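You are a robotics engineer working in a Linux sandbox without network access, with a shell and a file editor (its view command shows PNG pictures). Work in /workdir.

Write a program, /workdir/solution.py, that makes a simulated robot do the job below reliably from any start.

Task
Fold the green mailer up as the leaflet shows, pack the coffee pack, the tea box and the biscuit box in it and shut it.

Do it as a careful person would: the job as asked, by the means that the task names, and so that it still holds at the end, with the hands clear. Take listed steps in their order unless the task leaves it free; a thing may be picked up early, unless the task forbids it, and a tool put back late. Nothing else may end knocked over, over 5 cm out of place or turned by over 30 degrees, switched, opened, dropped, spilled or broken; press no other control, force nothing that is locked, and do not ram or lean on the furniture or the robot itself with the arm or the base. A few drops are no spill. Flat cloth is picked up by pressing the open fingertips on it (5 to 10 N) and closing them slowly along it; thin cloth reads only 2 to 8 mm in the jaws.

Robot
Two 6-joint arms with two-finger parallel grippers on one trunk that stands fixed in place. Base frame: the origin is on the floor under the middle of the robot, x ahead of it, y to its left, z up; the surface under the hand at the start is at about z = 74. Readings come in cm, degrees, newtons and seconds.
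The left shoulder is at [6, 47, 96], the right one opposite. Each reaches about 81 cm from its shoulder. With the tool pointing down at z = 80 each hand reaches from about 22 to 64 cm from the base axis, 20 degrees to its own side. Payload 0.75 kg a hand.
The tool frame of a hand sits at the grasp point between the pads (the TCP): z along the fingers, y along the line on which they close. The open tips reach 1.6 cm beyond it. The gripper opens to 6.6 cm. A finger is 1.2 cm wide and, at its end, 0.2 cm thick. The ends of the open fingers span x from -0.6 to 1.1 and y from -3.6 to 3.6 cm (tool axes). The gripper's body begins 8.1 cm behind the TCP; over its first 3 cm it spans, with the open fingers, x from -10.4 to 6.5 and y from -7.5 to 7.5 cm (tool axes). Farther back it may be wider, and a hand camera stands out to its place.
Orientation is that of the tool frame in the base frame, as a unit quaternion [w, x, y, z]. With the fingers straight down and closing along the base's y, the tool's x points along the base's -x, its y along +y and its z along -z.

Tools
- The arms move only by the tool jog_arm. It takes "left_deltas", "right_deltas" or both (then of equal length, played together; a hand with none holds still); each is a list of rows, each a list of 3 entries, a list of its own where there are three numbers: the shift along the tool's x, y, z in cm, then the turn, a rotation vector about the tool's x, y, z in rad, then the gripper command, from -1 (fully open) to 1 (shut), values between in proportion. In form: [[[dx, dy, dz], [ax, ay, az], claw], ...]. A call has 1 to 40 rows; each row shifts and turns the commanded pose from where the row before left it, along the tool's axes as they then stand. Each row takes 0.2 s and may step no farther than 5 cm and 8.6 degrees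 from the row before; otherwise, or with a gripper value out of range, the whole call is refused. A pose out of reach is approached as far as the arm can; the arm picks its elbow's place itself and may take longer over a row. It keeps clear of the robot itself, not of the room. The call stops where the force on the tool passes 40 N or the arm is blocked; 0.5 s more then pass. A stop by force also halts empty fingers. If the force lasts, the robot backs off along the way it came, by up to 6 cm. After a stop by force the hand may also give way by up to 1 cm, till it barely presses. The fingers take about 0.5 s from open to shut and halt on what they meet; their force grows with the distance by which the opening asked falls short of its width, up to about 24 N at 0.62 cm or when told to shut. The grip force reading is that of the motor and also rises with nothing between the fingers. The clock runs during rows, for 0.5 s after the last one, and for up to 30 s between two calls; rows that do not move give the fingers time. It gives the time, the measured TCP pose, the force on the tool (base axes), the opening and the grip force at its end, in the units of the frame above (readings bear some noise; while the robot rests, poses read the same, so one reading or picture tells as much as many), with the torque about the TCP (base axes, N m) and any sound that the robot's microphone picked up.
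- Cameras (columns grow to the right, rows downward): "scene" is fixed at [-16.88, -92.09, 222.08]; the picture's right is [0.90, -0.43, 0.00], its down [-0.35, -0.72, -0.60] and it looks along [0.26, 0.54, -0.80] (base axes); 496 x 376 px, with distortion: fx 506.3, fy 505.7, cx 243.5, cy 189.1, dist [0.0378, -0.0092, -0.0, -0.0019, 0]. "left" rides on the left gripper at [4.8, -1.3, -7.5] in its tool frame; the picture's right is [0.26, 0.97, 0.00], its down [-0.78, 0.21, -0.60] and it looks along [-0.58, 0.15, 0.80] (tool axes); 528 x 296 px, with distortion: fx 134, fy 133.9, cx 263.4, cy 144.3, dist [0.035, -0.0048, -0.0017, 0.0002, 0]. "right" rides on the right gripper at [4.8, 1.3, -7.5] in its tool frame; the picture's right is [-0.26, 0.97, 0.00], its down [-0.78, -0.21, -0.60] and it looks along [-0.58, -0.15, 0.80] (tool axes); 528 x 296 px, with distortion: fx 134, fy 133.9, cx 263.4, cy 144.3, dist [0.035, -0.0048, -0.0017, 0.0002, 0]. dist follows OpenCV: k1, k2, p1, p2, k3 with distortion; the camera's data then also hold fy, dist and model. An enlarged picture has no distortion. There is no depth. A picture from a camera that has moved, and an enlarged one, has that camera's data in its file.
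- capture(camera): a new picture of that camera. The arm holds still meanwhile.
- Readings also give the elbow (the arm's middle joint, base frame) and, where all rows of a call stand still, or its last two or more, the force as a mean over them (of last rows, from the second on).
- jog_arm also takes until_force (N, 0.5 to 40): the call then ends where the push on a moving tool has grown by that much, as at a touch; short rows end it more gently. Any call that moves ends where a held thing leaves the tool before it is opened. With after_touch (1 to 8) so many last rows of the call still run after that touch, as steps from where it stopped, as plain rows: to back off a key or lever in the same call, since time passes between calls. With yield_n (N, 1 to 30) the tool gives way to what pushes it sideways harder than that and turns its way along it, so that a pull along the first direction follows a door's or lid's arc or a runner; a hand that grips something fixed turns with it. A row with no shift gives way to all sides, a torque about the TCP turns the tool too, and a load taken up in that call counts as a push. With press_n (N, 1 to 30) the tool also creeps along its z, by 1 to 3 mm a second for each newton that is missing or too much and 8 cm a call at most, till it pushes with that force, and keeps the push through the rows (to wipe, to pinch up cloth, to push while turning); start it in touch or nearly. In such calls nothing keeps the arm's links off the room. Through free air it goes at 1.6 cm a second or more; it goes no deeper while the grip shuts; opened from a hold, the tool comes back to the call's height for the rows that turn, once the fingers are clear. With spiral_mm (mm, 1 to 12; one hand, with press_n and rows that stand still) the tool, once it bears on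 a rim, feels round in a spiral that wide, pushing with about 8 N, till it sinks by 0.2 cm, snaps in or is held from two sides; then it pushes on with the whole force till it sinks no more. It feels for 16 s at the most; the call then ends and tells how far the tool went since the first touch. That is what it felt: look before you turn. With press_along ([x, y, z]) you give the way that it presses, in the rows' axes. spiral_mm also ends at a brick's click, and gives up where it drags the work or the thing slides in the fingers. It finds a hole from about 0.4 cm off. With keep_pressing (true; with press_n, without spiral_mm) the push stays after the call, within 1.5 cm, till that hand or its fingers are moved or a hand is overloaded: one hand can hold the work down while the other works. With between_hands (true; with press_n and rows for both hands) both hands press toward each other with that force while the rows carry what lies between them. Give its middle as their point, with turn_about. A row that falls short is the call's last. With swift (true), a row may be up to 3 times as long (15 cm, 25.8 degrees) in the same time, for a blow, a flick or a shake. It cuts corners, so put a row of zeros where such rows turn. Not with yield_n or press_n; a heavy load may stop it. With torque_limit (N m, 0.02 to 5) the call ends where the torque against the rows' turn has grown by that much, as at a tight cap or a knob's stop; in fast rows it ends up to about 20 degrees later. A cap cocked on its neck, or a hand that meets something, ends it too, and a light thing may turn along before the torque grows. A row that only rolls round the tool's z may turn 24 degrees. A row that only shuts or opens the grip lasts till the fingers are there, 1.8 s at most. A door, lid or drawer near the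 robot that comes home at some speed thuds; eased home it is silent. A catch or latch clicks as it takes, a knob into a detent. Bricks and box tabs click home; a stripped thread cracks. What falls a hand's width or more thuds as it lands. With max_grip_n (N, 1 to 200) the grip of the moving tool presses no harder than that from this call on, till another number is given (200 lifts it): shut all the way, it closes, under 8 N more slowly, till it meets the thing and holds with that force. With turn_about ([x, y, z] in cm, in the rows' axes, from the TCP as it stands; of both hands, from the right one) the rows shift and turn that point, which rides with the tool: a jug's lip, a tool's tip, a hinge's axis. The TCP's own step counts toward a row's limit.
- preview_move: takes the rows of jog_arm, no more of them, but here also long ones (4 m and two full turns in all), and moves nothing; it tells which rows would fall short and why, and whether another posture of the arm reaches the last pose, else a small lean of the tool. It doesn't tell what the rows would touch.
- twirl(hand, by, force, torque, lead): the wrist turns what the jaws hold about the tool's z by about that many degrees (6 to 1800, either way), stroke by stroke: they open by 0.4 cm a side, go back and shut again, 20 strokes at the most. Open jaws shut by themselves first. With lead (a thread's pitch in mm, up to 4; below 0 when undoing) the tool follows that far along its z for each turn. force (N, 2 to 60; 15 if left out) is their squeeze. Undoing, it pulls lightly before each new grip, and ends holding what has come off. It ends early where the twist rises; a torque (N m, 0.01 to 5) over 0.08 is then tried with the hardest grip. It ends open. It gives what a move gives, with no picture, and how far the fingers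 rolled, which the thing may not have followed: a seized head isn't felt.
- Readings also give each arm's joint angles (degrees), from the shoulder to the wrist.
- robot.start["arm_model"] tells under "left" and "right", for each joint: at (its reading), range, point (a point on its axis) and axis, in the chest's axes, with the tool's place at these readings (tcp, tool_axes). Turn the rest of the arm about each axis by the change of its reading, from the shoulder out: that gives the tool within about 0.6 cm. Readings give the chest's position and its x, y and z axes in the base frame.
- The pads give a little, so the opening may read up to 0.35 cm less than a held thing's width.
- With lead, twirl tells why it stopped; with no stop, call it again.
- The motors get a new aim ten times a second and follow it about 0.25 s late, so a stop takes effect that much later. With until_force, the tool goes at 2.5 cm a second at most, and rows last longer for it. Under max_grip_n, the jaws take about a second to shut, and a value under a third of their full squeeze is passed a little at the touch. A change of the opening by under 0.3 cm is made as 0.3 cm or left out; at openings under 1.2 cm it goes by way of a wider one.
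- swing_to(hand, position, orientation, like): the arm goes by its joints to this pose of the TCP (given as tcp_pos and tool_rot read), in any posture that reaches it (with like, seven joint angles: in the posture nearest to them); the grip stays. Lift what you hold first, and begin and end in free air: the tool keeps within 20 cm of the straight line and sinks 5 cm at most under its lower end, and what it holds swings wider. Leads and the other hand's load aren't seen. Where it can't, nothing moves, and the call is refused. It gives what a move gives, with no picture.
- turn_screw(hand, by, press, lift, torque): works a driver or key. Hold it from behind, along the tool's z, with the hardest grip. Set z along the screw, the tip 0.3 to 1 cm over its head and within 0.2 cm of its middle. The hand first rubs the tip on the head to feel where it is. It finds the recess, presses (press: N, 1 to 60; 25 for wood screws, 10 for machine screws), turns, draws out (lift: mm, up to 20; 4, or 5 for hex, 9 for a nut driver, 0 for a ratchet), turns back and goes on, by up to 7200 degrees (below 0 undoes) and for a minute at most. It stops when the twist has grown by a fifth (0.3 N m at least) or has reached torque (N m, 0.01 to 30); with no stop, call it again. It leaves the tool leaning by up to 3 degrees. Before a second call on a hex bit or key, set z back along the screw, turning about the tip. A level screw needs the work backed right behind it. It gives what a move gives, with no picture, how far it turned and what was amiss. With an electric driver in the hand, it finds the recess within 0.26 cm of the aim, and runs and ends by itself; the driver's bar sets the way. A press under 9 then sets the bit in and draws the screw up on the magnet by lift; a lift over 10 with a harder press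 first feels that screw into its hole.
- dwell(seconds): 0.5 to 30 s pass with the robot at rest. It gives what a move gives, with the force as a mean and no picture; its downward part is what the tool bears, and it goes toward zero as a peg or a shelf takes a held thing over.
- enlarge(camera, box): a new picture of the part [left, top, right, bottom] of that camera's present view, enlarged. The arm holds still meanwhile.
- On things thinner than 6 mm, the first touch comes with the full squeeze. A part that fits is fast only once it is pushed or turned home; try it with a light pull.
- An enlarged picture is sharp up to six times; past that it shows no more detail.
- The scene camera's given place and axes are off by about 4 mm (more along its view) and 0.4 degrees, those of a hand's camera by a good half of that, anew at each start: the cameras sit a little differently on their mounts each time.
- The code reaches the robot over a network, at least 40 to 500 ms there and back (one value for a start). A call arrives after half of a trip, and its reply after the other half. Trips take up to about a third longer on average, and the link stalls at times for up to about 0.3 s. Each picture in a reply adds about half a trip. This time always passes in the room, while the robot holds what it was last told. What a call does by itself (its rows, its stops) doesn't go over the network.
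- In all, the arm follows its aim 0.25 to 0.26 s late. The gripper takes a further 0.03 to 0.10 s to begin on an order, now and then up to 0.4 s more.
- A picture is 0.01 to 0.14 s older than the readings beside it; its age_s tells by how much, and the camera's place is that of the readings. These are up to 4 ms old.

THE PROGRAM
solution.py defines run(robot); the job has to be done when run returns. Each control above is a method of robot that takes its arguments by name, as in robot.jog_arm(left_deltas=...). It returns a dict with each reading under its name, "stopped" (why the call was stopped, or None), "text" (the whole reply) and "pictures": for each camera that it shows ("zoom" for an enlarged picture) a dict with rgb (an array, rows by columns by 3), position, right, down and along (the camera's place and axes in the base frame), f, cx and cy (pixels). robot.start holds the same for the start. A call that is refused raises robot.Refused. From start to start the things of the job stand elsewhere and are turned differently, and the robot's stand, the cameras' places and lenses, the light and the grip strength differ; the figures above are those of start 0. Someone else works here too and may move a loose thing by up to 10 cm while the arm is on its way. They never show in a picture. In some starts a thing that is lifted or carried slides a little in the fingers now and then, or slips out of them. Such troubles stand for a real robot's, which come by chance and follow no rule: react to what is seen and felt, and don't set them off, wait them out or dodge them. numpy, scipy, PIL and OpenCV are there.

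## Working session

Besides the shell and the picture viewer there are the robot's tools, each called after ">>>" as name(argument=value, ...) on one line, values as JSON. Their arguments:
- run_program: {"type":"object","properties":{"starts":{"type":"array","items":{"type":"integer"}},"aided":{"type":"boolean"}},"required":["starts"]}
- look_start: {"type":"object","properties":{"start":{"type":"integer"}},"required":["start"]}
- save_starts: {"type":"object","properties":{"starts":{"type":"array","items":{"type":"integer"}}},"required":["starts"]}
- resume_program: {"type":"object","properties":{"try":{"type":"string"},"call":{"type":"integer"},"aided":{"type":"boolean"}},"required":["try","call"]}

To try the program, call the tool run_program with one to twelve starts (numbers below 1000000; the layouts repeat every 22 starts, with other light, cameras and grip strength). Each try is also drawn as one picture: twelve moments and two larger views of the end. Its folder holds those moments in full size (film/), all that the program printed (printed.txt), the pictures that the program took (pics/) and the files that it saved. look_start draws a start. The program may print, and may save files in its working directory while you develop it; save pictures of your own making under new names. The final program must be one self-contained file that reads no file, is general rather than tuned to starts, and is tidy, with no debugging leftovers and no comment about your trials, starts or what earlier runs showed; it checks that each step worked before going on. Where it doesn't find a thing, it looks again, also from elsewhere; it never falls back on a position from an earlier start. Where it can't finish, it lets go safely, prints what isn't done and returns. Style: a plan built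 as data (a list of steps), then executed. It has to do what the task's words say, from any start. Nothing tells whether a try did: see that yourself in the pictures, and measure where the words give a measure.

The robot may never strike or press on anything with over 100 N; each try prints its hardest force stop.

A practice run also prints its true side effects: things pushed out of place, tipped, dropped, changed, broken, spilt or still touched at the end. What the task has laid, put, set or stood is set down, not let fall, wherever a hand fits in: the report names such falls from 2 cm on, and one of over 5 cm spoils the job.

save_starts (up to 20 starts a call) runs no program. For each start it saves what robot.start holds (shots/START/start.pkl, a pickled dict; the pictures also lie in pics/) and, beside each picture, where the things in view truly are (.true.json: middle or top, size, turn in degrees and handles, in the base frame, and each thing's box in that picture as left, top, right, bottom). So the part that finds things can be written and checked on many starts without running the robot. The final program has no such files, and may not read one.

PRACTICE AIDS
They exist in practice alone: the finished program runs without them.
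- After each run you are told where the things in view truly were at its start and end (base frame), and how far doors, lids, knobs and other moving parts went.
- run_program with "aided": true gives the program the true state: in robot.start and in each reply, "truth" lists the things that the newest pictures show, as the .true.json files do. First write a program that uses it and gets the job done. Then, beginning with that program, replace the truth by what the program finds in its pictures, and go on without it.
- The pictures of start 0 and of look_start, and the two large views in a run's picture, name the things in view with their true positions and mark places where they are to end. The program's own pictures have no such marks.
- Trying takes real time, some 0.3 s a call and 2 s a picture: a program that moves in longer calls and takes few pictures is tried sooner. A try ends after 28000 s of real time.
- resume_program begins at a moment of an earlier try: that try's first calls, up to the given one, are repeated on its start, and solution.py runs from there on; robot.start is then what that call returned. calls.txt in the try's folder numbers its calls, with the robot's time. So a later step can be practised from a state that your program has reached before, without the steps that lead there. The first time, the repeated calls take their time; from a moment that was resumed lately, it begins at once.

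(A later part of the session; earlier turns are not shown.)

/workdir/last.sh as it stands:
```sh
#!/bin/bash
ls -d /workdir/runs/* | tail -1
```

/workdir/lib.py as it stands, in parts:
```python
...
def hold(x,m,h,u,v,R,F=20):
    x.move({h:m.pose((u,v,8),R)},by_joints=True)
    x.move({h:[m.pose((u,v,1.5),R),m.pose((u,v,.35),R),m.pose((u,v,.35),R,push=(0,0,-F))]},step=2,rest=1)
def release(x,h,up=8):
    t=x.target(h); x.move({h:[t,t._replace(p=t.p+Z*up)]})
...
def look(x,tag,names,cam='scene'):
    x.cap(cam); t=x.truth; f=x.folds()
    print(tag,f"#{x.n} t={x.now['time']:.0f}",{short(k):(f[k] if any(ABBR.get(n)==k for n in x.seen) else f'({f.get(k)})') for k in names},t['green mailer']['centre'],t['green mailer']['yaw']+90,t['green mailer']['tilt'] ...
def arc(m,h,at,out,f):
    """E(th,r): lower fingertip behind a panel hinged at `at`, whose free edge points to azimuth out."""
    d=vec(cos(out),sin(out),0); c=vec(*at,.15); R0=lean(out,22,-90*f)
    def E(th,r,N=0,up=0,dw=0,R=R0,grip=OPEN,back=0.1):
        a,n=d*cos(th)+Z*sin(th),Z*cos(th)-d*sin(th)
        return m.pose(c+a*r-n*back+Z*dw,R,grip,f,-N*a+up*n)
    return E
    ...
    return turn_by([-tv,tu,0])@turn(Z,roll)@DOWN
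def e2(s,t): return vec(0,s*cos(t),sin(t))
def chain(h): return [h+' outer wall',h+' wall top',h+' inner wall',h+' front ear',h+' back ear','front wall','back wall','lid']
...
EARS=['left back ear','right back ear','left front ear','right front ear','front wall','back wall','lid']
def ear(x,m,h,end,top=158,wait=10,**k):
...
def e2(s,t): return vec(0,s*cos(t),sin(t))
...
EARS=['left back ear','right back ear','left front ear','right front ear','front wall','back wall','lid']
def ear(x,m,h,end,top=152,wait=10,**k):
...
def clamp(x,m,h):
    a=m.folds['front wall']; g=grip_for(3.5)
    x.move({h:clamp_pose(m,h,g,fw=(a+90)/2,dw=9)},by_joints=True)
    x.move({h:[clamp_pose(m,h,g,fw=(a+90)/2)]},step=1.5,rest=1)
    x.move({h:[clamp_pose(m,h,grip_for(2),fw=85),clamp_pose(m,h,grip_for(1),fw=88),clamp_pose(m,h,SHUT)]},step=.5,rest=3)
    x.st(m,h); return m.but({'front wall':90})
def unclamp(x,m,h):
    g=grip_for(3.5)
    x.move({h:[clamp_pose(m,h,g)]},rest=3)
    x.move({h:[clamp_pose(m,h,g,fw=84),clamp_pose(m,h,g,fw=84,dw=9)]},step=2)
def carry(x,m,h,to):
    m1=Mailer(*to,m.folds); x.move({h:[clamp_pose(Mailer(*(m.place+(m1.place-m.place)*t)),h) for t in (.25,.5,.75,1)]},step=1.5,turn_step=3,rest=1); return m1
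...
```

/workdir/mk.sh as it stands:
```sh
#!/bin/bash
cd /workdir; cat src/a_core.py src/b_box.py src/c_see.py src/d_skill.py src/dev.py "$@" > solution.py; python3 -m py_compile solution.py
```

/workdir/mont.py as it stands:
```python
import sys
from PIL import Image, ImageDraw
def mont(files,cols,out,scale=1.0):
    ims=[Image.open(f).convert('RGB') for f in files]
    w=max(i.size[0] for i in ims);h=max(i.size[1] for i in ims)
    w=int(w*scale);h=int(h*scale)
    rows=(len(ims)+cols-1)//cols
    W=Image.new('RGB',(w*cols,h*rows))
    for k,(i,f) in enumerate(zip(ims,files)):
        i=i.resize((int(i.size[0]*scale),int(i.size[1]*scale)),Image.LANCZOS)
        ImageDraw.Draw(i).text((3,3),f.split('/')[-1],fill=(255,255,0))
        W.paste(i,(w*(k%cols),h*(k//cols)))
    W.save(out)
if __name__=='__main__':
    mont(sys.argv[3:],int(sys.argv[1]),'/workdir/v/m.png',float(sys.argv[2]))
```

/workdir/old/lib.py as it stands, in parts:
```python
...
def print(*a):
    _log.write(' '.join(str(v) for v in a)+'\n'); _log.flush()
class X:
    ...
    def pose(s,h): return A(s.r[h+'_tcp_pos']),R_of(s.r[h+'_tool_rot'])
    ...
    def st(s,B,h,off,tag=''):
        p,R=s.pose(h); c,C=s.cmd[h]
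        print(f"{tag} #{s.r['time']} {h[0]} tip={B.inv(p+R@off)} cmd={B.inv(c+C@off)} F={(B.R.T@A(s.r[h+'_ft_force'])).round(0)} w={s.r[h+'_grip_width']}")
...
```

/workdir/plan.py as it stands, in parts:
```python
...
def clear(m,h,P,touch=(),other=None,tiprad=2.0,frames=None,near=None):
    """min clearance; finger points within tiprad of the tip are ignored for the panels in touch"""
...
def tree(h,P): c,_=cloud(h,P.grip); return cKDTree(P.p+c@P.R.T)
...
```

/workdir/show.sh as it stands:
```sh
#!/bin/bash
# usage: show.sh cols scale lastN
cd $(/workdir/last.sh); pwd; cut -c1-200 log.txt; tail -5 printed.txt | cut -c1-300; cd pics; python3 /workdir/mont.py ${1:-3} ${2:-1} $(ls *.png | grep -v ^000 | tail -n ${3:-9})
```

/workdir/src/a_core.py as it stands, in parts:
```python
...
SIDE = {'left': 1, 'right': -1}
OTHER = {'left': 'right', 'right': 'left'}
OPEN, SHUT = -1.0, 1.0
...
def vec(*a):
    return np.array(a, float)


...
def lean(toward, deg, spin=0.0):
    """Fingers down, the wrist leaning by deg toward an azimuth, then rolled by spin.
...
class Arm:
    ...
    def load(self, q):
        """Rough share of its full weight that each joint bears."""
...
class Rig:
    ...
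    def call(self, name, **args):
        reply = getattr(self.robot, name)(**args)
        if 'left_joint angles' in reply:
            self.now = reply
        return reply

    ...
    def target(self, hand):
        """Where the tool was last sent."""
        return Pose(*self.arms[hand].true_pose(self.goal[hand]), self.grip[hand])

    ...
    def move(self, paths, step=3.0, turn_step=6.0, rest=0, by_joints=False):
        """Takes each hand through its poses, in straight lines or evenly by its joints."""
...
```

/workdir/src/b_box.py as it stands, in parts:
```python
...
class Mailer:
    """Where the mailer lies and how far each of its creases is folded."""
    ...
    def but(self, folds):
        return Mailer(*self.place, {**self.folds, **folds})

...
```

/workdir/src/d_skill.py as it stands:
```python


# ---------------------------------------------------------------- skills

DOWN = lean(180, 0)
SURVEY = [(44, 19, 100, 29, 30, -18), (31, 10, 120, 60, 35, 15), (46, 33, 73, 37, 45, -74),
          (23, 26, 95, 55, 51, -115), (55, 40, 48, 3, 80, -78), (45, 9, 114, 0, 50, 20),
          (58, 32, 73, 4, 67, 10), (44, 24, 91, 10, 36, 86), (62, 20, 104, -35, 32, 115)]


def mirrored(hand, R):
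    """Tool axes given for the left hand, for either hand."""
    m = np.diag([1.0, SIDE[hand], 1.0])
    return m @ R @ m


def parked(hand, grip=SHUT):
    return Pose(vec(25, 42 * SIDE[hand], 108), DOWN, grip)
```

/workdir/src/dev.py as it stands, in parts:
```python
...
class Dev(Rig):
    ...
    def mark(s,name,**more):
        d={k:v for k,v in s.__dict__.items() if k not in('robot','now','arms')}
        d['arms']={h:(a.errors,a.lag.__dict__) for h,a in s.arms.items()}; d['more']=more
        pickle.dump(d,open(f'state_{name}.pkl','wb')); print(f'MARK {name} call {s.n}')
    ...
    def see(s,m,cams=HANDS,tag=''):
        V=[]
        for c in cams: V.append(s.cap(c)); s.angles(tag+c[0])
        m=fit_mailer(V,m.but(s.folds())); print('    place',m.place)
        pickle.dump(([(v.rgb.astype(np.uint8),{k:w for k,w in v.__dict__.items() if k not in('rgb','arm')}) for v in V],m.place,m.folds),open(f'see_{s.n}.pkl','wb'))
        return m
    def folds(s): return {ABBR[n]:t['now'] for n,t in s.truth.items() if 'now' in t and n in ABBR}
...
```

```bash
cd /workdir && cat $(./last.sh)/log.txt
```

```text
    l  M=[42.5, -2.3] 2
    r  M=[42.5, -2.3] 2
    place [42.79 -2.65  1.32]
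TRY 22 0 10 1
    r  M=[42.7, -2.3] 2 BW=88
    place [42.88 -2.91  1.86]
  down6 tip=[-13.49   5.74  -0.15] F=[-1.  2. 12.] w=3.27 FW=0.2 M=[42.7, -2.3] 2.0
  down2 tip=[-13.43   5.73  -0.13] F=[-1. -2. -3.] w=3.31 FW=0.2 M=[42.7, -2.3] 2.0
  push tip=[-12.31   5.52  -0.13] F=[-8. -2.  2.] w=3.42 FW=-0.0 M=[42.7, -2.3] 2.0
  lift0.05 tip=[-12.23   5.51  -0.  ] F=[-11.  -7.  -4.] w=3.46 FW=0.9 M=[42.8, -2.3] 3.0
  lift0.25 tip=[-12.16   5.45   0.04] F=[-11.  -7.  -4.] w=3.46 FW=1.6 M=[42.8, -2.2] 3.0
  lift0.45 tip=[-12.13   5.5    0.18] F=[-10.  -0.  -5.] w=3.46 FW=2.1 M=[42.8, -2.2] 3.0
  lift0.65 tip=[-12.13   5.47   0.18] F=[-9.  0. -6.] w=3.46 FW=2.5 M=[42.8, -2.2] 3.0
  lift0.9 tip=[-12.14   5.55   0.51] F=[-5.  4. -5.] w=3.42 FW=5.3 M=[42.8, -2.2] 3.0
  off tip=[-13.45   5.73   2.26] F=[ 2.  6. -4.] w=3.31 FW=0.5 M=[42.8, -2.2] 3.0
  flat tip=[-11.49   5.59   2.4 ] F=[-1. -1. -4.] w=3.31 FW=-0.0 M=[42.8, -2.2] 3.0
TRY 10 -1.0 6 1
    r  M=[42.8, -2.2] 3
    place [43.02 -2.83  2.54]
  down6 tip=[-13.34   5.59  -0.16] F=[ 0. -2. 10.] w=6.57 FW=-0.0 M=[42.8, -2.2] 3.0
  down2 tip=[-13.2    5.71  -0.02] F=[-2. -2. -3.] w=6.61 FW=-0.0 M=[42.8, -2.2] 3.0
  push tip=[-12.37   5.5   -0.16] F=[-10.  -8.   1.] w=6.61 FW=0.0 M=[42.8, -2.2] 3.0
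  lift0.05 tip=[-12.33   5.43  -0.02] F=[-8. -4. -4.] w=6.61 FW=1.3 M=[42.8, -2.2] 3.0
  lift0.25 tip=[-12.3    5.45   0.08] F=[-4.  2. -4.] w=6.61 FW=2.2 M=[42.8, -2.2] 3.0
  lift0.45 tip=[-12.32   5.49   0.17] F=[-5. -1. -5.] w=6.61 FW=2.7 M=[42.8, -2.2] 3.0
  lift0.65 tip=[-12.33   5.46   0.27] F=[-3.  5. -6.] w=6.61 FW=3.9 M=[42.8, -2.2] 3.0
  lift0.9 tip=[-12.31   5.49   0.55] F=[-3.  3. -6.] w=6.61 FW=6.0 M=[42.9, -2.2] 3.0
  off tip=[-13.73   5.79   2.35] F=[-1. -2. -3.] w=6.61 FW=0.3 M=[42.9, -2.2] 3.0
  flat tip=[-11.32   5.9    2.44] F=[ 0.  1. -3.] w=6.61 FW=-0.0 M=[42.9, -2.2] 3.0
TRY 22 -1.0 6 0
    r  M=[42.9, -2.2] 3 RW=59
    place [43.11 -2.73  2.88]
  down6 tip=[-13.3    5.71  -0.22] F=[ 2.  5. 11.] w=6.54 FW=-0.0 M=[42.9, -2.2] 3.0
  down2 tip=[-13.24   5.83  -0.03] F=[-0. -2. -2.] w=6.61 FW=-0.0 M=[42.9, -2.2] 3.0
  push tip=[-12.36   5.54  -0.11] F=[-10. -10.   2.] w=6.61 FW=0.0 M=[42.9, -2.2] 3.0
  lift0.9 tip=[-12.34   5.53   0.54] F=[-6. -1. -6.] w=6.61 FW=5.3 M=[42.9, -2.2] 3.0
  off tip=[-13.45   5.8    2.48] F=[ 4.  9. -3.] w=6.61 FW=0.5 M=[42.9, -2.2] 3.0
  flat tip=[-11.39   5.76   2.35] F=[-1. -2. -4.] w=6.61 FW=-0.0 M=[42.9, -2.2] 3.0
TRY 10 -1.0 6 0
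    r  M=[42.9, -2.2] 3
    place [43.1  -2.68  2.95]
  down6 tip=[-13.41   5.5   -0.2 ] F=[-3. -5.  7.] w=6.57 FW=-0.0 M=[42.9, -2.2] 3.0
  down2 tip=[-13.37   5.59  -0.06] F=[ 2.  5. -3.] w=6.61 FW=-0.0 M=[42.9, -2.2] 3.0
  push tip=[-12.37   5.47  -0.12] F=[-7. -5.  3.] w=6.61 FW=0.0 M=[42.9, -2.2] 3.0
  lift0.9 tip=[-11.3    5.24   1.14] F=[ 1.  3. -4.] w=6.61 FW=0.9 M=[42.9, -2.2] 3.0
  off tip=[-13.68   5.68   2.36] F=[-0. -1. -4.] w=6.61 FW=0.9 M=[42.9, -2.2] 3.0
  flat tip=[-11.26   5.82   2.54] F=[ 4.  5. -3.] w=6.61 FW=-0.0 M=[42.9, -2.2] 3.0
TRY 35 -1.0 6 0
    r  M=[42.9, -2.2] 3
    place [43.12 -2.75  2.82]
  down6 tip=[-13.4    5.56  -0.14] F=[2. 3. 9.] w=6.5 FW=-0.0 M=[42.9, -2.2] 3.0
  down2 tip=[-13.37   5.69   0.03] F=[ 0.  0. -3.] w=6.61 FW=-0.0 M=[42.9, -2.2] 3.0
  push tip=[-12.39   5.55  -0.12] F=[-8. -4.  3.] w=6.61 FW=0.1 M=[42.9, -2.2] 3.0
  lift0.9 tip=[-11.44   5.27   1.17] F=[-1. -0. -5.] w=6.61 FW=-0.0 M=[42.9, -2.2] 3.0
  off tip=[-13.69   5.59   2.38] F=[ 2.  7. -4.] w=6.61 FW=-0.0 M=[42.9, -2.2] 3.0
  flat tip=[-11.33   5.61   2.52] F=[ 4.  7. -4.] w=6.61 FW=-0.0 M=[42.9, -2.2] 3.0
TRY 22 0 6 0
    r  M=[42.9, -2.2] 3
    place [43.09 -2.81  2.76]
  down6 tip=[-13.39   5.49  -0.22] F=[-3. -4.  7.] w=3.27 FW=-0.0 M=[42.9, -2.2] 3.0
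  down2 tip=[-13.17   6.02   0.3 ] F=[ 1.  5. -3.] w=3.31 FW=-0.0 M=[42.9, -2.2] 3.0
  push tip=[-12.29   5.53  -0.16] F=[-8. -6.  2.] w=3.38 FW=0.0 M=[42.9, -2.2] 3.0
  lift0.9 tip=[-11.35   5.47   1.28] F=[ 2.  4. -4.] w=3.31 FW=0.8 M=[42.9, -2.2] 3.0
  off tip=[-13.58   5.6    2.46] F=[ 3.  6. -3.] w=3.31 FW=0.8 M=[42.9, -2.2] 3.0
  flat tip=[-11.45   5.61   2.44] F=[-0. -1. -5.] w=3.31 FW=-0.0 M=[42.9, -2.2] 3.0
```

```bash
cd /workdir && python3 - <<'E'
s=open('lib.py').read()
# drop duplicated block
i=s.index("def e2(s,t)"); j=s.index("def e2(s,t)",i+10); s=s[:i]+s[j:]
s+='''
def prise(x,m,h,E,r,f,N=10,top=32):
    r+=0.1
    x.move({h:[E(0,r+.9,dw=1),E(0,r+.9),E(0,r+.9,0,-2)]},step=1.5,rest=1)
    x.move({h:[E(0,r,0,-2),E(0,r,N,-2)]},step=0.3,rest=2)
    x.move({h:[E(0,r,N,up) for up in (-1.5,-1,-.5,0,.5)]+[E(t,r,N,1,back=.1) for t in np.arange(1,8)]+[E(t,r,N,min(t/10,3),back=.1) for t in np.linspace(10,top,9)]},rest=3); x.st(m,h,f)
    x.move({h:[E(top,r),E(top,r+1.5),E(0,r+1.5,dw=2)]},step=1)
def front(x,m,F=30):
    N=['front wall','left front ear','right front ear','back wall']
    hold(x,m,'left',1.5,13,lean(90,45),F=26); h='right'
    def E(th,r,*a,v=None,F=0,**k):
        P=arc(m,'right',(-6.15,np.interp(th,[50,110],[6,2.8])),180,1)(th,r,*a,grip=0,**k)
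        return P._replace(push=P.push-F*Z)
    t=x.target(h); x.move({h:t._replace(p=t.p+vec(-10,-4,4))})
    x.move({h:E(0,7.3,dw=6)},by_joints=True)
    for i in range(4):
        prise(x,m,h,E,6.3,1); look(x,'prise',N,h); m=x.see(m,[h]); a=m.folds['front wall']
        if a>7: break
    x.move({h:[E(0,7.5,dw=.2),E(0,6.0,dw=.2),E(10,5.8),E(25,5.5),E(40,5.2),E(55,5.1),E(70,5),E(80,5),E(90,5)]},step=0.8,rest=1); look(x,'90',N,h)
    x.move({h:[E(t,5,back=.2) for t in (100,110,120,134)]},step=0.6,rest=1); look(x,'134',N,h); x.st(m,h,1)
    x.call('dwell',seconds=10); look(x,'held',N)
    x.move({h:[E(t,5) for t in (120,100,72)]+[E(72,5,dw=8)]}); look(x,'back',N,h)
    release(x,'left',10); return x.see(m)
'''
open('lib.py','w').write(s)
E
cat > e.py <<'E'
def main(x):
    m=Mailer(*x.load('/workdir/runs/034_start5/state_bw.pkl')['m']); m=m.but(x.folds())
    m=x.see(m)
    m=front(x,m); assert m.folds['front wall']>55
    x.mark('fw',m=m.place); look(x,'end',EARS)
    for h in ('right','left'):
        o=OTHER[h]; s=SIDE[h]
        x.move({h:parked(h)},by_joints=True)
        m=clamp(x,m,o); m=carry(x,m,o,(42,-2,-12*s))
        x.move({h:m.pose((-3,s*19,16),mirrored(h,lean(90,15,-90)))},by_joints=True)
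        m=x.see(m,[h])
        ear(x,m,h,1,158); m=m.but(x.folds()); ear(x,m,h,-1,152); m=m.but(x.folds())
        if h=='right': unclamp(x,m,o); x.move({o:parked(o)},by_joints=True); look(x,'free',EARS,h); m=m.but(x.folds())
    x.mark('ears',m=m.place); look(x,'end',EARS)
E
./mk.sh lib.py e.py
```

```text
(no output)
```

>>> resume_program(try="034_start5", call=104, aided=true)

```text
start 5: the program ran to its end; ended at 313 s after 41 calls; force stops 0; side effects: none; picture: runs/038_start5/film.png
truly, at the start (base frame, cm): green mailer middle [28.8, 5.4, 74.1], turned -80.0 degrees; coffee pack middle [33.4, 35.1, 75.6], turned -163.0 degrees; green mailer inside top [29.2, 5.5, 74.3], turned -80.0 degrees; tea box middle [45.6, 30.5, 75.5], turned -164.0 degrees; biscuit box middle [27.5, -37.1, 75.3], turned -123.0 degrees; green mailer right outer wall middle [31.1, -7.9, 74.1], turned to 0.0 degrees (shut 90.0, open 0.0); green mailer right back ear middle [40.0, -5.6, 74.1], turned to 0.0 degrees (shut 90.0, open 0.0); green mailer right wall top middle [31.7, -11.3, 74.1], turned to 0.0 degrees (shut 90.0, open 0.0); green mailer right inner wall middle [32.3, -14.7, 74.1], turned to 0.0 degrees (shut 90.0, open 0.0); green mailer right front ear middle [22.0, -8.7, 74.1], turned to -0.0 degrees (shut 90.0, open 0.0); green mailer back wall middle [38.0, 7.0, 74.1], turned to -0.0 degrees (shut 90.0, open 0.0); green mailer right lid wing middle [49.1, -2.8, 74.1], turned to 0.0 degrees (shut 90.0, open 0.0); green mailer front wall middle [19.7, 3.9, 74.1], turned to 0.0 degrees (shut 90.0, open 0.0); green mailer left back ear middle [35.7, 19.5, 74.1], turned to 0.0 degrees (shut 90.0, open 0.0); green mailer lid middle [47.0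, 8.5, 74.1], turned to -0.0 degrees (shut 90.0, open 0.0); green mailer left inner wall middle [25.4, 25.5, 74.1], turned to 0.0 degrees (shut 90.0, open 0.0)
truly, at the end (base frame, cm): green mailer middle [43.1, -2.2, 74.2], turned -86.0 degrees; coffee pack middle [33.4, 35.1, 75.6], turned -163.0 degrees; green mailer inside top [43.5, -2.1, 74.3], turned -86.0 degrees; tea box middle [45.6, 30.5, 75.5], turned -164.0 degrees; biscuit box middle [27.5, -37.1, 75.3], turned -123.0 degrees; green mailer left lid wing middle [48.4, 9.8, 86.5], turned to 0.2 degrees (shut 90.0, open 0.0); green mailer left back ear middle [50.2, 10.5, 77.2], turned to -39.6 degrees (shut 90.0, open 0.0); green mailer left outer wall middle [42.2, 11.3, 74.1], turned to -0.0 degrees (shut 90.0, open 0.0); green mailer left wall top middle [41.9, 14.8, 74.2], turned to 0.8 degrees (shut 90.0, open 0.0); green mailer left inner wall middle [41.7, 18.2, 74.2], turned to 0.2 degrees (shut 90.0, open 0.0); green mailer lid middle [49.2, -1.7, 86.4], turned to 0.5 degrees (shut 90.0, open 0.0); green mailer tuck flap middle [49.1, -1.8, 95.2], turned to -0.5 degrees (shut 90.0, open 0.0); green mailer front wall middle [33.8, -2.8, 74.2], turned to -0.0 degrees (shut 90.0, open 0.0); green mailer left front ear middle [33.1, 9.9, 74.2], turned to 0.2 degrees (shut 90.0, open 0.0); green mailer back wall middle [49.2, -1.7, 77.3], turned to 90.1 degrees (shut 90.0, open 0.0); green mailer right lid wing middle [49.3, -13.2, 86.5], turned to 15.7 degrees (shut 90.0, open 0.0)
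truly, parts that move: green mailer right outer wall turns from 90 (shut) to 0 (open) degrees: 0 at the start, 0 to 0 on the way, -0 at the end; green mailer right back ear turns from 90 (shut) to 0 (open) degrees: 0 at the start, -39.7 to 0 on the way, -39.7 at the end; green mailer right wall top turns from 90 (shut) to 0 (open) degrees: 0 at the start, 0 to 0.7 on the way, 0.7 at the end; green mailer right inner wall turns from 90 (shut) to 0 (open) degrees: 0 at the start, 0 to 0 on the way, 0 at the end; green mailer right front ear turns from 90 (shut) to 0 (open) degrees: -0 at the start, -0 to 0.1 on the way, 0.1 at the end; green mailer back wall turns from 90 (shut) to 0 (open) degrees: -0 at the start, -0 to 90.1 on the way, 90.1 at the end; green mailer right lid wing turns from 90 (shut) to 0 (open) degrees: 0 at the start, 0 to 15.7 on the way, 15.7 at the end; green mailer front wall turns from 90 (shut) to 0 (open) degrees: 0 at the start, 0 to 0.2 on the way, -0 at the end
```

```bash
cd /workdir; ./show.sh 3 1 9
```

```text
/workdir/runs/038_start5
    l  M=[42.5, -2.3] 2
    r  M=[42.5, -2.3] 2
    place [42.79 -2.65  1.34]
 #113 r tip=[-9.81  4.85  3.32] goal=[-11.63   6.     3.46] F=[-1. -3. -4.] w=3.31
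prise #115 t=252 {'FW': -0.0, 'LFE': 0.2, 'RFE': 0.1, 'BW': 90.1} [42.7, -2.3, 74.2] 2.0 0
    r  M=[42.7, -2.3] 2 BW=90
    place [42.85 -2.87  2.19]
 #119 r tip=[-9.81  4.96  3.4 ] goal=[-11.63   6.     3.46] F=[-0.  0. -3.] w=3.31
prise #121 t=264 {'FW': 0.1, 'LFE': 0.2, 'RFE': 0.1, 'BW': 90.1} [42.8, -2.2, 74.1] 3.0 0
    r  M=[42.8, -2.2] 3
    place [42.97 -2.88  2.57]
 #125 r tip=[-9.85  4.9   3.26] goal=[-11.63   6.     3.46] F=[-1. -1. -4.] w=3.31
prise #127 t=276 {'FW': -0.0, 'LFE': 0.2, 'RFE': 0.1, 'BW': 90.1} [43.0, -2.2, 74.2] 3.0 0
    r  M=[43.0, -2.2] 3
    place [43.13 -2.83  3.09]
 #131 r tip=[-9.96  4.98  3.34] goal=[-11.63   6.     3.46] F=[ 1.  1. -4.] w=3.31
prise #133 t=289 {'FW': -0.0, 'LFE': 0.2, 'RFE': 0.1, 'BW': 90.1} [43.1, -2.2, 74.1] 4.0 0
    r  M=[43.1, -2.2] 4
    place [43.28 -2.81  3.65]
90 #136 t=294 {'FW': -0.0, 'LFE': 0.2, 'RFE': 0.1, 'BW': 90.1} [43.1, -2.2, 74.1] 4.0 0
134 #138 t=297 {'FW': -0.0, 'LFE': 0.2, 'RFE': '(0.1)', 'BW': 90.1} [43.1, -2.2, 74.1] 4.0 0
 #138 r tip=[-2.8   2.71  3.81] goal=[-2.82  2.8   3.89] F=[-7. -9.  0.] w=3.31
held #140 t=307 {'FW': -0.0, 'LFE': 0.2, 'RFE': '(0.1)', 'BW': 90.1} [43.1, -2.2, 74.1] 4.0 0
back #142 t=309 {'FW': -0.0, 'LFE': 0.2, 'RFE': '(0.1)', 'BW': 90.1} [43.1, -2.2, 74.1] 4.0 0
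    l  M=[43.1, -2.2] 4
    r  M=[43.1, -2.2] 4
    place [43.42 -2.67  3.89]
Traceback (most recent call last):
  File "solution.py", line 693, in run
    try: main(Dev(robot))
         ~~~~^^^^^^^^^^^^
  File "solution.py", line 878, in main
    m=front(x,m); assert m.folds['front wall']>55
                         ^^^^^^^^^^^^^^^^^^^^^^^^
AssertionError
```

```bash
cd /workdir && for r in runs/0[12]*/ runs/03[0-5]*/; do if [ -f $r/log.txt ] && grep -q "^bite" $r/log.txt; then echo == $r; grep -B3 -A5 "^bite" $r/log.txt | cut -c1-170 | head -24; fi; done | head -120
```

```text
== runs/026_start5/
 #113 r tip=[-13.4    3.33  -0.18] goal=[-13.35   3.5    0.05] F=[1. 1. 7.] w=6.57
 #114 r tip=[-12.43   3.19  -0.21] goal=[-12.55   3.5    0.05] F=[-11.  -7.   4.] w=6.61
 #115 r tip=[-10.96   2.66   3.05] goal=[-11.05   3.5    4.26] F=[-5. -2. -6.] w=6.61
bite #116 t=235 {'FW': 28.0, 'LFE': 1.4, 'BW': 71.5} [44.1, -3.6, 74.5] 7.0 2
90 #118 t=238 {'FW': 75.1, 'LFE': 1.3, 'BW': 71.5} [44.1, -3.6, 74.1] 7.0 0
 #118 r tip=[-6.9   3.69  5.06] goal=[-6.25  3.5   5.15] F=[-11. -11.   2.] w=6.61
138 #120 t=241 {'FW': 124.1, 'LFE': 1.2, 'BW': 71.5} [44.1, -3.6, 74.1] 7.0 0
 #120 r tip=[-2.75  3.87  4.05] goal=[-2.57  3.5   3.64] F=[-9. -9.  4.] w=6.57
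held #122 t=257 {'FW': 125.9, 'LFE': 1.0, 'BW': 71.5} [44.2, -3.5, 74.1] 7.0 0
== runs/029_start5/
 #162 l tip=[-0.28 24.33 -0.08] goal=[-0.   24.32  0.05] F=[2. 0. 3.] w=6.57
 #163 l tip=[-0.26 22.93 -0.04] goal=[ 0.   23.52  0.05] F=[-2.  2.  2.] w=6.57
 #164 l tip=[-0.34 21.47  4.28] goal=[ 0.   21.98  4.37] F=[ 0.  1. -4.] w=6.57
bite #165 t=362 {'LOW': 0.1, 'LWT': 1.1, 'LIW': 1.3, 'LFE': 85.7, 'LBE': 80.5, 'FW': 65.9, 'BW': '(64.7)', 'LID': '(0.1)'} [44.2, -1.2, 74.1] 2.0 0
20,6 #167 t=364 {'LOW': 0.1, 'LWT': 1.1, 'LIW': 1.3, 'LFE': 85.7, 'LBE': 80.5, 'FW': 65.9, 'BW': '(64.7)', 'LID': '(0.1)'} [44.2, -1.2, 74.1] 2.0 0
16.5,8.5 #169 t=366 {'LOW': 0.1, 'LWT': 1.1, 'LIW': '(1.3)', 'LFE': 85.7, 'LBE': 80.5, 'FW': 65.9, 'BW': 64.7, 'LID': '(0.1)'} [44.2, -1.2, 74.1] 2.0 0
12,10 #171 t=368 {'LOW': 0.1, 'LWT': '(1.1)', 'LIW': '(1.3)', 'LFE': 85.7, 'LBE': 80.5, 'FW': 65.9, 'BW': 64.7, 'LID': '(0.1)'} [44.2, -1.2, 74.1] 2.0 0
8.5,10.2 #173 t=369 {'LOW': '(0.1)', 'LWT': '(1.1)', 'LIW': '(1.3)', 'LFE': 85.7, 'LBE': 80.5, 'FW': 65.9, 'BW': 64.7, 'LID': 0.1} [44.2, -1.2, 74.1] 2.0 0
6.2,8.8 #175 t=371 {'LOW': 0.1, 'LWT': '(1.1)', 'LIW': '(1.3)', 'LFE': 85.7, 'LBE': 80.5, 'FW': 65.9, 'BW': 64.7, 'LID': 0.1} [44.2, -1.2, 74.1] 2.0 0
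== runs/030_start5/
 #184 l tip=[-0.04 24.29  0.14] goal=[-0.   24.32  0.05] F=[ 1. -1.  6.] w=6.54
 #185 l tip=[-0.26 23.42 -0.04] goal=[-0.   23.52  0.05] F=[-8.  8.  3.] w=6.61
 #186 l tip=[-0.12 22.2   4.27] goal=[-0.   21.98  4.37] F=[-2.  6. -3.] w=6.61
bite #187 t=427 {'LOW': 5.0, 'LWT': 16.4, 'LIW': 14.7, 'LFE': 87.4, 'LBE': 85.7, 'FW': 68.4, 'BW': 63.1, 'LID': '(-0.2)'} [43.7, -1.3, 74.1] -2.0 0
20,6 #189 t=429 {'LOW': -0.0, 'LWT': 8.4, 'LIW': -0.5, 'LFE': 87.4, 'LBE': 85.7, 'FW': 68.4, 'BW': 63.1, 'LID': '(-0.2)'} [43.7, -1.3, 74.1] -2.0 0
16.5,8.5 #191 t=431 {'LOW': -0.0, 'LWT': 8.4, 'LIW': -0.5, 'LFE': 87.4, 'LBE': 85.7, 'FW': 68.4, 'BW': 63.1, 'LID': '(-0.2)'} [43.7, -1.3, 74.1] -2.0 0
12,10 #198 t=448 {'LOW': -0.0, 'LWT': 8.4, 'LIW': '(-0.5)', 'LFE': 87.3, 'LBE': 85.6, 'FW': '(68.4)', 'BW': '(63.1)', 'LID': '(-0.2)'} [43.7, -1.2, 74.1] -2.0 0
8.5,10.2 #200 t=449 {'LOW': '(-0.0)', 'LWT': '(8.4)', 'LIW': '(-0.5)', 'LFE': 87.3, 'LBE': 85.6, 'FW': 68.4, 'BW': '(63.1)', 'LID': -0.2} [43.7, -1.2, 74.1] -2.0 0
6.2,8.8 #202 t=451 {'LOW': '(-0.0)', 'LWT': '(8.4)', 'LIW': '(-0.5)', 'LFE': 87.3, 'LBE': 85.6, 'FW': 68.4, 'BW': 63.2, 'LID': -0.2} [43.7, -1.2, 74.1] -2.0 0
== runs/031_start5/
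 #189 l tip=[-0.07 24.47  0.19] goal=[-0.   24.32  0.05] F=[ 2. -2.  6.] w=3.27
 #190 l tip=[-0.14 23.24 -0.06] goal=[-0.   23.52  0.05] F=[-3.  5.  2.] w=3.34
 #191 l tip=[-0.15 21.88  4.43] goal=[ 0.   21.98  4.37] F=[-1.  4. -4.] w=3.34
bite #192 t=432 {'LOW': 12.2, 'LWT': 11.1, 'LIW': 10.3, 'LFE': 87.3, 'LBE': 85.6, 'FW': 89.1, 'BW': 65.6, 'LID': '(-0.4)'} [41.8, -1.0, 74.2] -12.0 1
19.5,4.4 #194 t=434 {'LOW': 15.1, 'LWT': 16.1, 'LIW': 14.4, 'LFE': 87.3, 'LBE': 85.6, 'FW': 89.1, 'BW': 65.8, 'LID': '(-0.4)'} [41.8, -1.1, 74.2] -13.0 1
16,7 #196 t=436 {'LOW': 38.0, 'LWT': 23.7, 'LIW': 8.0, 'LFE': 87.3, 'LBE': 85.5, 'FW': 89.3, 'BW': '(65.8)', 'LID': '(-0.4)'} [41.8, -1.1, 74.2] -12.0 1
12,9.3 #198 t=437 {'LOW': 68.8, 'LWT': 19.3, 'LIW': 5.5, 'LFE': 87.9, 'LBE': 85.5, 'FW': 89.1, 'BW': '(65.8)', 'LID': '(-0.4)'} [41.8, -1.1, 74.2] -12.0 1
8.5,10 #200 t=439 {'LOW': 89.5, 'LWT': 18.2, 'LIW': 4.9, 'LFE': 89.5, 'LBE': 90.7, 'FW': 88.9, 'BW': '(65.8)', 'LID': '(-0.4)'} [41.8, -1.0, 74.2] -12.0 1
6.2,8.8 #202 t=440 {'LOW': 90.4, 'LWT': 43.1, 'LIW': 12.6, 'LFE': 90.1, 'LBE': 97.5, 'FW': 88.8, 'BW': 65.9, 'LID': '(-0.4)'} [41.9, -1.2, 74.3] -13.0 1
== runs/034_start5/
 #108 r tip=[-13.3    5.68  -0.16] goal=[-13.35   6.     0.05] F=[-1. -1.  5.] w=3.31
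 #109 r tip=[-12.35   5.62  -0.15] goal=[-12.55   6.     0.05] F=[-8. -6.  2.] w=3.38
 #110 r tip=[-10.13   5.4    4.15] goal=[-11.05   6.     4.26] F=[-1. -1. -4.] w=3.31
bite #111 t=246 {'FW': 0.4, 'LFE': 0.3, 'RFE': 0.1, 'BW': 84.2} [42.6, -2.3, 74.1] 2.0 0
90 #113 t=249 {'FW': 0.4, 'LFE': 0.3, 'RFE': 0.1, 'BW': 84.2} [42.6, -2.3, 74.1] 2.0 0
134 #115 t=252 {'FW': 0.4, 'LFE': 0.3, 'RFE': '(0.1)', 'BW': 84.2} [42.6, -2.3, 74.1] 2.0 0
 #115 r tip=[-2.78  2.69  4.  ] goal=[-2.82  2.8   3.89] F=[-7. -9.  1.] w=3.31
 #116 r tip=[-2.87  2.16  2.12] goal=[-2.45  2.8   3.52] F=[-4. -5.  0.] w=3.31
140 #117 t=253 {'FW': 0.4, 'LFE': 0.3, 'RFE': 0.1, 'BW': 84.2} [42.6, -2.3, 74.1] 2.0 0
== runs/035_start5/
 #104 r tip=[-13.32   5.71   0.15] goal=[-13.35   6.     0.05] F=[1. 1. 5.] w=3.31
 #105 r tip=[-10.73   4.84   0.17] goal=[-12.55   6.     0.05] F=[-4. -7.  3.] w=3.31
 #106 r tip=[-9.69  4.79  3.94] goal=[-11.05   6.     4.26] F=[-1. -2. -4.] w=3.31
bite #107 t=246 {'FW': 0.0, 'LFE': 1.3, 'RFE': 0.7, 'BW': 96.5} [41.3, -0.3, 74.1] 15.0 0
90 #109 t=249 {'FW': 0.0, 'LFE': 1.3, 'RFE': '(0.7)', 'BW': 96.5} [41.3, -0.3, 74.1] 15.0 0
134 #111 t=252 {'FW': 0.0, 'LFE': 1.2, 'RFE': '(0.7)', 'BW': 95.0} [42.6, -0.7, 74.1] 21.0 0
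 #111 r tip=[-2.85  2.63  3.89] goal=[-2.82  2.8   3.89] F=[-7. -8.  1.] w=3.31
held #113 t=263 {'FW': 0.0, 'LFE': 1.2, 'RFE': '(0.7)', 'BW': 94.9} [42.7, -0.8, 74.1] 21.0 0
back #115 t=265 {'FW': 0.0, 'LFE': 1.2, 'RFE': '(0.7)', 'BW': 95.0} [42.7, -0.8, 74.1] 21.0 0
```

```bash
cd /workdir && python3 - <<'E'
s=open('lib.py').read()
i=s.index("def prise(")
s=s[:i]+'''
def hold2(x,m,h,u,v,R,F=28):
    P=lambda w,push=(0,0,0): m.pose((u,v,w),R,OPEN,0,push)
    x.move({h:P(8)},by_joints=True)
    x.move({h:[P(1.5),P(.35),P(.35,(0,0,-F))]},step=2,rest=1)
    return lambda fu,fv=0: P(.35,(fu,fv,-F))
def prise(x,m,h,E,r,f,N=10,top=32,brace=None):
    r+=0.1; o=OTHER[h]
    x.move({h:[E(0,r+.9,dw=1),E(0,r+.9),E(0,r+.9,0,-2)]},step=1.5,rest=1)
    x.move({h:[E(0,r,0,-2)]},step=0.3)
    x.move({h:E(0,r,N,-2),**({o:brace(N*.7)} if brace else {})},step=0.3,rest=2); x.st(m,h,f)
    for a,b in ((0,7),(7,15),(15,top)):
        x.move({h:([E(0,r,N,up) for up in (-1.5,-1,-.5,0,.5)] if a==0 else [])+[E(t,r,N,min(1+t/4,4),back=.1) for t in np.linspace(a,b,8)[1:]]},rest=2); x.st(m,h,f); look(x,b,['front wall'],h)
    x.move({h:[E(top,r),E(top,r+1.5),E(0,r+1.5,dw=2)],**({o:brace(0)} if brace else {})},step=1)
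def front(x,m,F=30):
    N=['front wall','left front ear','right front ear','back wall']; h='right'
    def E(th,r,*a,v=None,F=0,**k):
        P=arc(m,'right',(-6.15,np.interp(th,[50,110],[7.5,2.8])),180,1)(th,r,*a,**k)
        return P._replace(push=P.push-F*Z)
    t=x.target(h); x.move({h:t._replace(p=t.p+vec(-10,-4,4))})
    H=hold2(x,m,'left',-1,9.3,lean(90,45))
    x.move({h:E(0,7.3,dw=6)},by_joints=True)
    for i in range(3):
        prise(x,m,h,E,6.3,1,N=17,brace=lambda n:H(-n)); m=x.see(m,[h]); a=m.folds['front wall']
        if a>7: break
    assert a>7
    release(x,'left',5); H=hold2(x,m,'left',1.5,13,lean(90,45))
    G=lambda *a,**k:E(*a,grip=0,**k)
    x.move({h:[G(0,7.5,dw=.2),G(0,6.0,dw=.2),G(10,5.8),G(25,5.5),G(40,5.2),G(55,5.1),G(70,5),G(80,5),G(90,5)]},step=0.8,rest=1); look(x,'90',N,h)
    x.move({h:[G(t,5,back=.2) for t in (100,110,120,134,140)]},step=0.6,rest=1); look(x,'134',N,h); x.st(m,h,1)
    x.call('dwell',seconds=10); look(x,'held',N)
    x.move({h:[G(t,5) for t in (120,100,72)]+[G(72,5,dw=8)]}); look(x,'back',N,h)
    release(x,'left',10); return x.see(m)
'''
open('lib.py','w').write(s)
E
./mk.sh lib.py e.py; cat > t1.py <<'E'
exec(open('plan.py').read())
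m=Mailer(42.8,-2.7,1.4,{'back wall':90,'left back ear':-40,'right back ear':-40,'right wing':20})
for hu,hv in ((-1,9.3),(1.5,13)):
    L=m.pose((hu,hv,.35),lean(90,45),OPEN); print(clear(m,'left',L)[:2])
    for th,g,v in ((0,OPEN,7.5),(32,OPEN,7.5),(70,0,6),(100,0,3.6),(140,0,2.8)):
        mm=m.but({'front wall':th}); P=arc(mm,'right',(-6.15,v),180,1)(th,6.3 if th<40 else 5,grip=g)
        print('  ',th,clear(mm,'right',P,['front wall'],tree('left',L))[:2],clear(mm,'left',L)[:2])
E
python3 t1.py
```

```text
(np.float64(1.2464309337055288), 'fing+-LW')
   0 (np.float64(0.14580533786662442), 'fing--other') (np.float64(1.2464309337055288), 'fing+-LW')
   32 (np.float64(0.3748178722881075), 'rail-other') (np.float64(1.1527526596106454), 'fing--LFE')
   70 (np.float64(0.015590231429561952), 'rail-other') (np.float64(0.15544481591250806), 'fing--LFE')
   100 (np.float64(0.8429110332914855), 'd405-other') (np.float64(-0.1483187753595117), 'fing--LFE')
   140 (np.float64(-1.3352177038425874), 'd405-other') (np.float64(-0.1378597525669202), 'fing--LFE')
(np.float64(1.8884776310850242), 'cam-table')
   0 (np.float64(2.1648039715720877), 'rail-plate') (np.float64(1.8884776310850242), 'cam-table')
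   32 (np.float64(2.0800951583070075), 'fing+-LFE') (np.float64(1.8884776310850242), 'cam-table')
   70 (np.float64(2.2060216981942324), 'fing+-LFE') (np.float64(1.8884776310850242), 'cam-table')
   100 (np.float64(3.276703029286544), 'd405-other') (np.float64(0.8885198863991178), 'fing--LFE')
   140 (np.float64(0.32982499430639933), 'd405-other') (np.float64(-0.1382121791955777), 'fing--LFE')
```

```bash
cd /workdir && cat > t1.py <<'E'
exec(open('plan.py').read())
m=Mailer(42.8,-2.7,1.4,{'back wall':90,'left back ear':-40,'right back ear':-40,'right wing':20})
for hu,hv,g0,ln in ((0,10,OPEN,45),(3,13,0,45),(3,13,-.4,45),(3,14.5,-.4,45),(3.2,15,-.4,35)):
    L=m.pose((hu,hv,.35),lean(90,ln),g0); print(hu,hv,clear(m,'left',L)[:2])
    for th,g,v in ((0,OPEN,7.5),(32,OPEN,7.5),(70,0,6),(100,0,3.6),(140,0,2.8)):
        mm=m.but({'front wall':th}); P=arc(mm,'right',(-6.15,v),180,1)(th,6.3 if th<40 else 5,grip=g)
        print('  ',th,'%.1f %s'%clear(mm,'right',P,['front wall'],tree('left',L))[:2],'%.1f %s'%clear(mm,'left',L)[:2])
E
python3 t1.py
```

```text
0 10 (np.float64(0.9222729777419533), 'fing+-LW')
   0 1.0 fing--other 0.9 fing+-LW
   32 1.4 rail-other 0.9 fing+-LW
   70 0.9 rail-other 0.9 fing+-LW
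   100 1.7 fing--other -0.1 fing--LFE
   140 -1.1 d405-other -0.1 fing--LFE
3 13 (np.float64(0.7999999999999947), 'd405-LW')
   0 2.2 rail-plate 0.8 d405-LW
   32 2.1 fing+-LFE 0.8 d405-LW
   70 2.2 fing+-LFE 0.8 d405-LW
   100 4.0 joint 0.8 d405-LW
   140 1.8 d405-other 0.8 d405-LW
3 13 (np.float64(0.7999999999999947), 'd405-LW')
   0 2.2 rail-plate 0.8 d405-LW
   32 2.1 fing+-LFE 0.8 d405-LW
   70 2.2 fing+-LFE 0.8 d405-LW
   100 4.0 joint 0.8 d405-LW
   140 1.8 d405-other 0.8 d405-LW
3 14.5 (np.float64(0.7999999999999983), 'd405-LW')
   0 2.2 rail-plate 0.8 d405-LW
   32 2.1 fing+-LFE 0.8 d405-LW
   70 2.2 fing+-LFE 0.8 d405-LW
   100 4.0 joint 0.8 d405-LW
   140 1.9 d405-other 0.8 d405-LW
3.2 15 (np.float64(0.6000000000000003), 'd405-LW')
   0 2.2 rail-plate 0.6 d405-LW
   32 2.1 fing+-LFE 0.6 d405-LW
   70 2.2 fing+-LFE 0.6 d405-LW
   100 4.0 joint 0.6 d405-LW
   140 2.0 d405-other 0.6 d405-LW
```

```bash
cd /workdir && python3 - <<'E'
s=open('lib.py').read()
s=s.replace("def hold2(x,m,h,u,v,R,F=28):\n    P=lambda w,push=(0,0,0): m.pose((u,v,w),R,OPEN,0,push)","def hold2(x,m,h,u,v,R,F=28,g=OPEN):\n    P=lambda w,push=(0,0,0): m.pose((u,v,w),R,g,0,push)")
s=s.replace("H=hold2(x,m,'left',-1,9.3,lean(90,45))","H=hold2(x,m,'left',-.5,10,lean(90,45))").replace("H=hold2(x,m,'left',1.5,13,lean(90,45))","H=hold2(x,m,'left',2.4,13.5,lean(90,45),g=-.3)")
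open('lib.py','w').write(s)
E
./mk.sh lib.py e.py
```

```text
(no output)
```

>>> resume_program(try="034_start5", call=104, aided=true)

```text
start 5: the program ran to its end; ended at 431 s after 83 calls; force stops 0; side effects: welcome front is still touched; picture: runs/039_start5/film.png
truly, at the start (base frame, cm): green mailer middle [28.8, 5.4, 74.1], turned -80.0 degrees; coffee pack middle [33.4, 35.1, 75.6], turned -163.0 degrees; green mailer inside top [29.2, 5.5, 74.3], turned -80.0 degrees; tea box middle [45.6, 30.5, 75.5], turned -164.0 degrees; biscuit box middle [27.5, -37.1, 75.3], turned -123.0 degrees; green mailer right outer wall middle [31.1, -7.9, 74.1], turned to 0.0 degrees (shut 90.0, open 0.0); green mailer right back ear middle [40.0, -5.6, 74.1], turned to 0.0 degrees (shut 90.0, open 0.0); green mailer right wall top middle [31.7, -11.3, 74.1], turned to 0.0 degrees (shut 90.0, open 0.0); green mailer right inner wall middle [32.3, -14.7, 74.1], turned to 0.0 degrees (shut 90.0, open 0.0); green mailer right front ear middle [22.0, -8.7, 74.1], turned to -0.0 degrees (shut 90.0, open 0.0); green mailer back wall middle [38.0, 7.0, 74.1], turned to -0.0 degrees (shut 90.0, open 0.0); green mailer right lid wing middle [49.1, -2.8, 74.1], turned to 0.0 degrees (shut 90.0, open 0.0); green mailer front wall middle [19.7, 3.9, 74.1], turned to 0.0 degrees (shut 90.0, open 0.0); green mailer left back ear middle [35.7, 19.5, 74.1], turned to 0.0 degrees (shut 90.0, open 0.0); green mailer lid middle [47.0, 8.5, 74.1], turned to -0.0 degrees (shut 90.0, open 0.0); green mailer left inner wall middle [25.4, 25.5, 74.1], turned to 0.0 degrees (shut 90.0, open 0.0)
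truly, at the end (base frame, cm): green mailer middle [41.9, -1.7, 74.4], turned -102.0 degrees; coffee pack middle [33.4, 35.1, 75.6], turned -163.0 degrees; green mailer inside top [42.3, -1.8, 74.6], turned -102.0 degrees; tea box middle [45.6, 30.5, 75.5], turned -164.0 degrees; biscuit box middle [27.5, -37.1, 75.3], turned -123.0 degrees; green mailer front wall middle [35.9, -0.4, 77.8], turned to 86.8 degrees (shut 90.0, open 0.0); green mailer right front ear middle [36.5, -10.6, 77.7], turned to 93.7 degrees (shut 90.0, open 0.0); green mailer left front ear middle [40.6, 8.6, 77.7], turned to 93.5 degrees (shut 90.0, open 0.0); green mailer left lid wing middle [52.0, 8.0, 86.4], turned to -0.6 degrees (shut 90.0, open 0.0); green mailer right outer wall middle [39.1, -14.9, 74.4], turned to 0.1 degrees (shut 90.0, open 0.0); green mailer left outer wall middle [44.7, 11.5, 74.4], turned to 0.1 degrees (shut 90.0, open 0.0); green mailer left wall top middle [45.4, 14.9, 74.4], turned to 0.8 degrees (shut 90.0, open 0.0); green mailer back wall middle [48.4, -3.1, 77.3], turned to 84.2 degrees (shut 90.0, open 0.0); green mailer left back ear middle [52.6, 8.4, 76.9], turned to -39.9 degrees (shut 90.0, open 0.0); green mailer left inner wall middle [46.1, 18.3, 74.5], turned to 0.2 degrees (shut 90.0, open 0.0); green mailer right wall top middle [38.4, -18.3, 74.4], turned to 0.5 degrees (shut 90.0, open 0.0)
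truly, parts that move: green mailer right outer wall turns from 90 (shut) to 0 (open) degrees: 0 at the start, 0 to 0.1 on the way, 0.1 at the end; green mailer right back ear turns from 90 (shut) to 0 (open) degrees: 0 at the start, -40.1 to 0 on the way, -39.6 at the end; green mailer right wall top turns from 90 (shut) to 0 (open) degrees: 0 at the start, 0 to 0.7 on the way, 0.5 at the end; green mailer right inner wall turns from 90 (shut) to 0 (open) degrees: 0 at the start, 0 to 0 on the way, -0 at the end; green mailer right front ear turns from 90 (shut) to 0 (open) degrees: -0 at the start, -0 to 159.3 on the way, 93.7 at the end; green mailer back wall turns from 90 (shut) to 0 (open) degrees: -0 at the start, -0 to 90.1 on the way, 84.2 at the end; green mailer right lid wing turns from 90 (shut) to 0 (open) degrees: 0 at the start, 0 to 15.8 on the way, 15.8 at the end; green mailer front wall turns from 90 (shut) to 0 (open) degrees: 0 at the start, 0 to 129.4 on the way, 86.8 at the end
```

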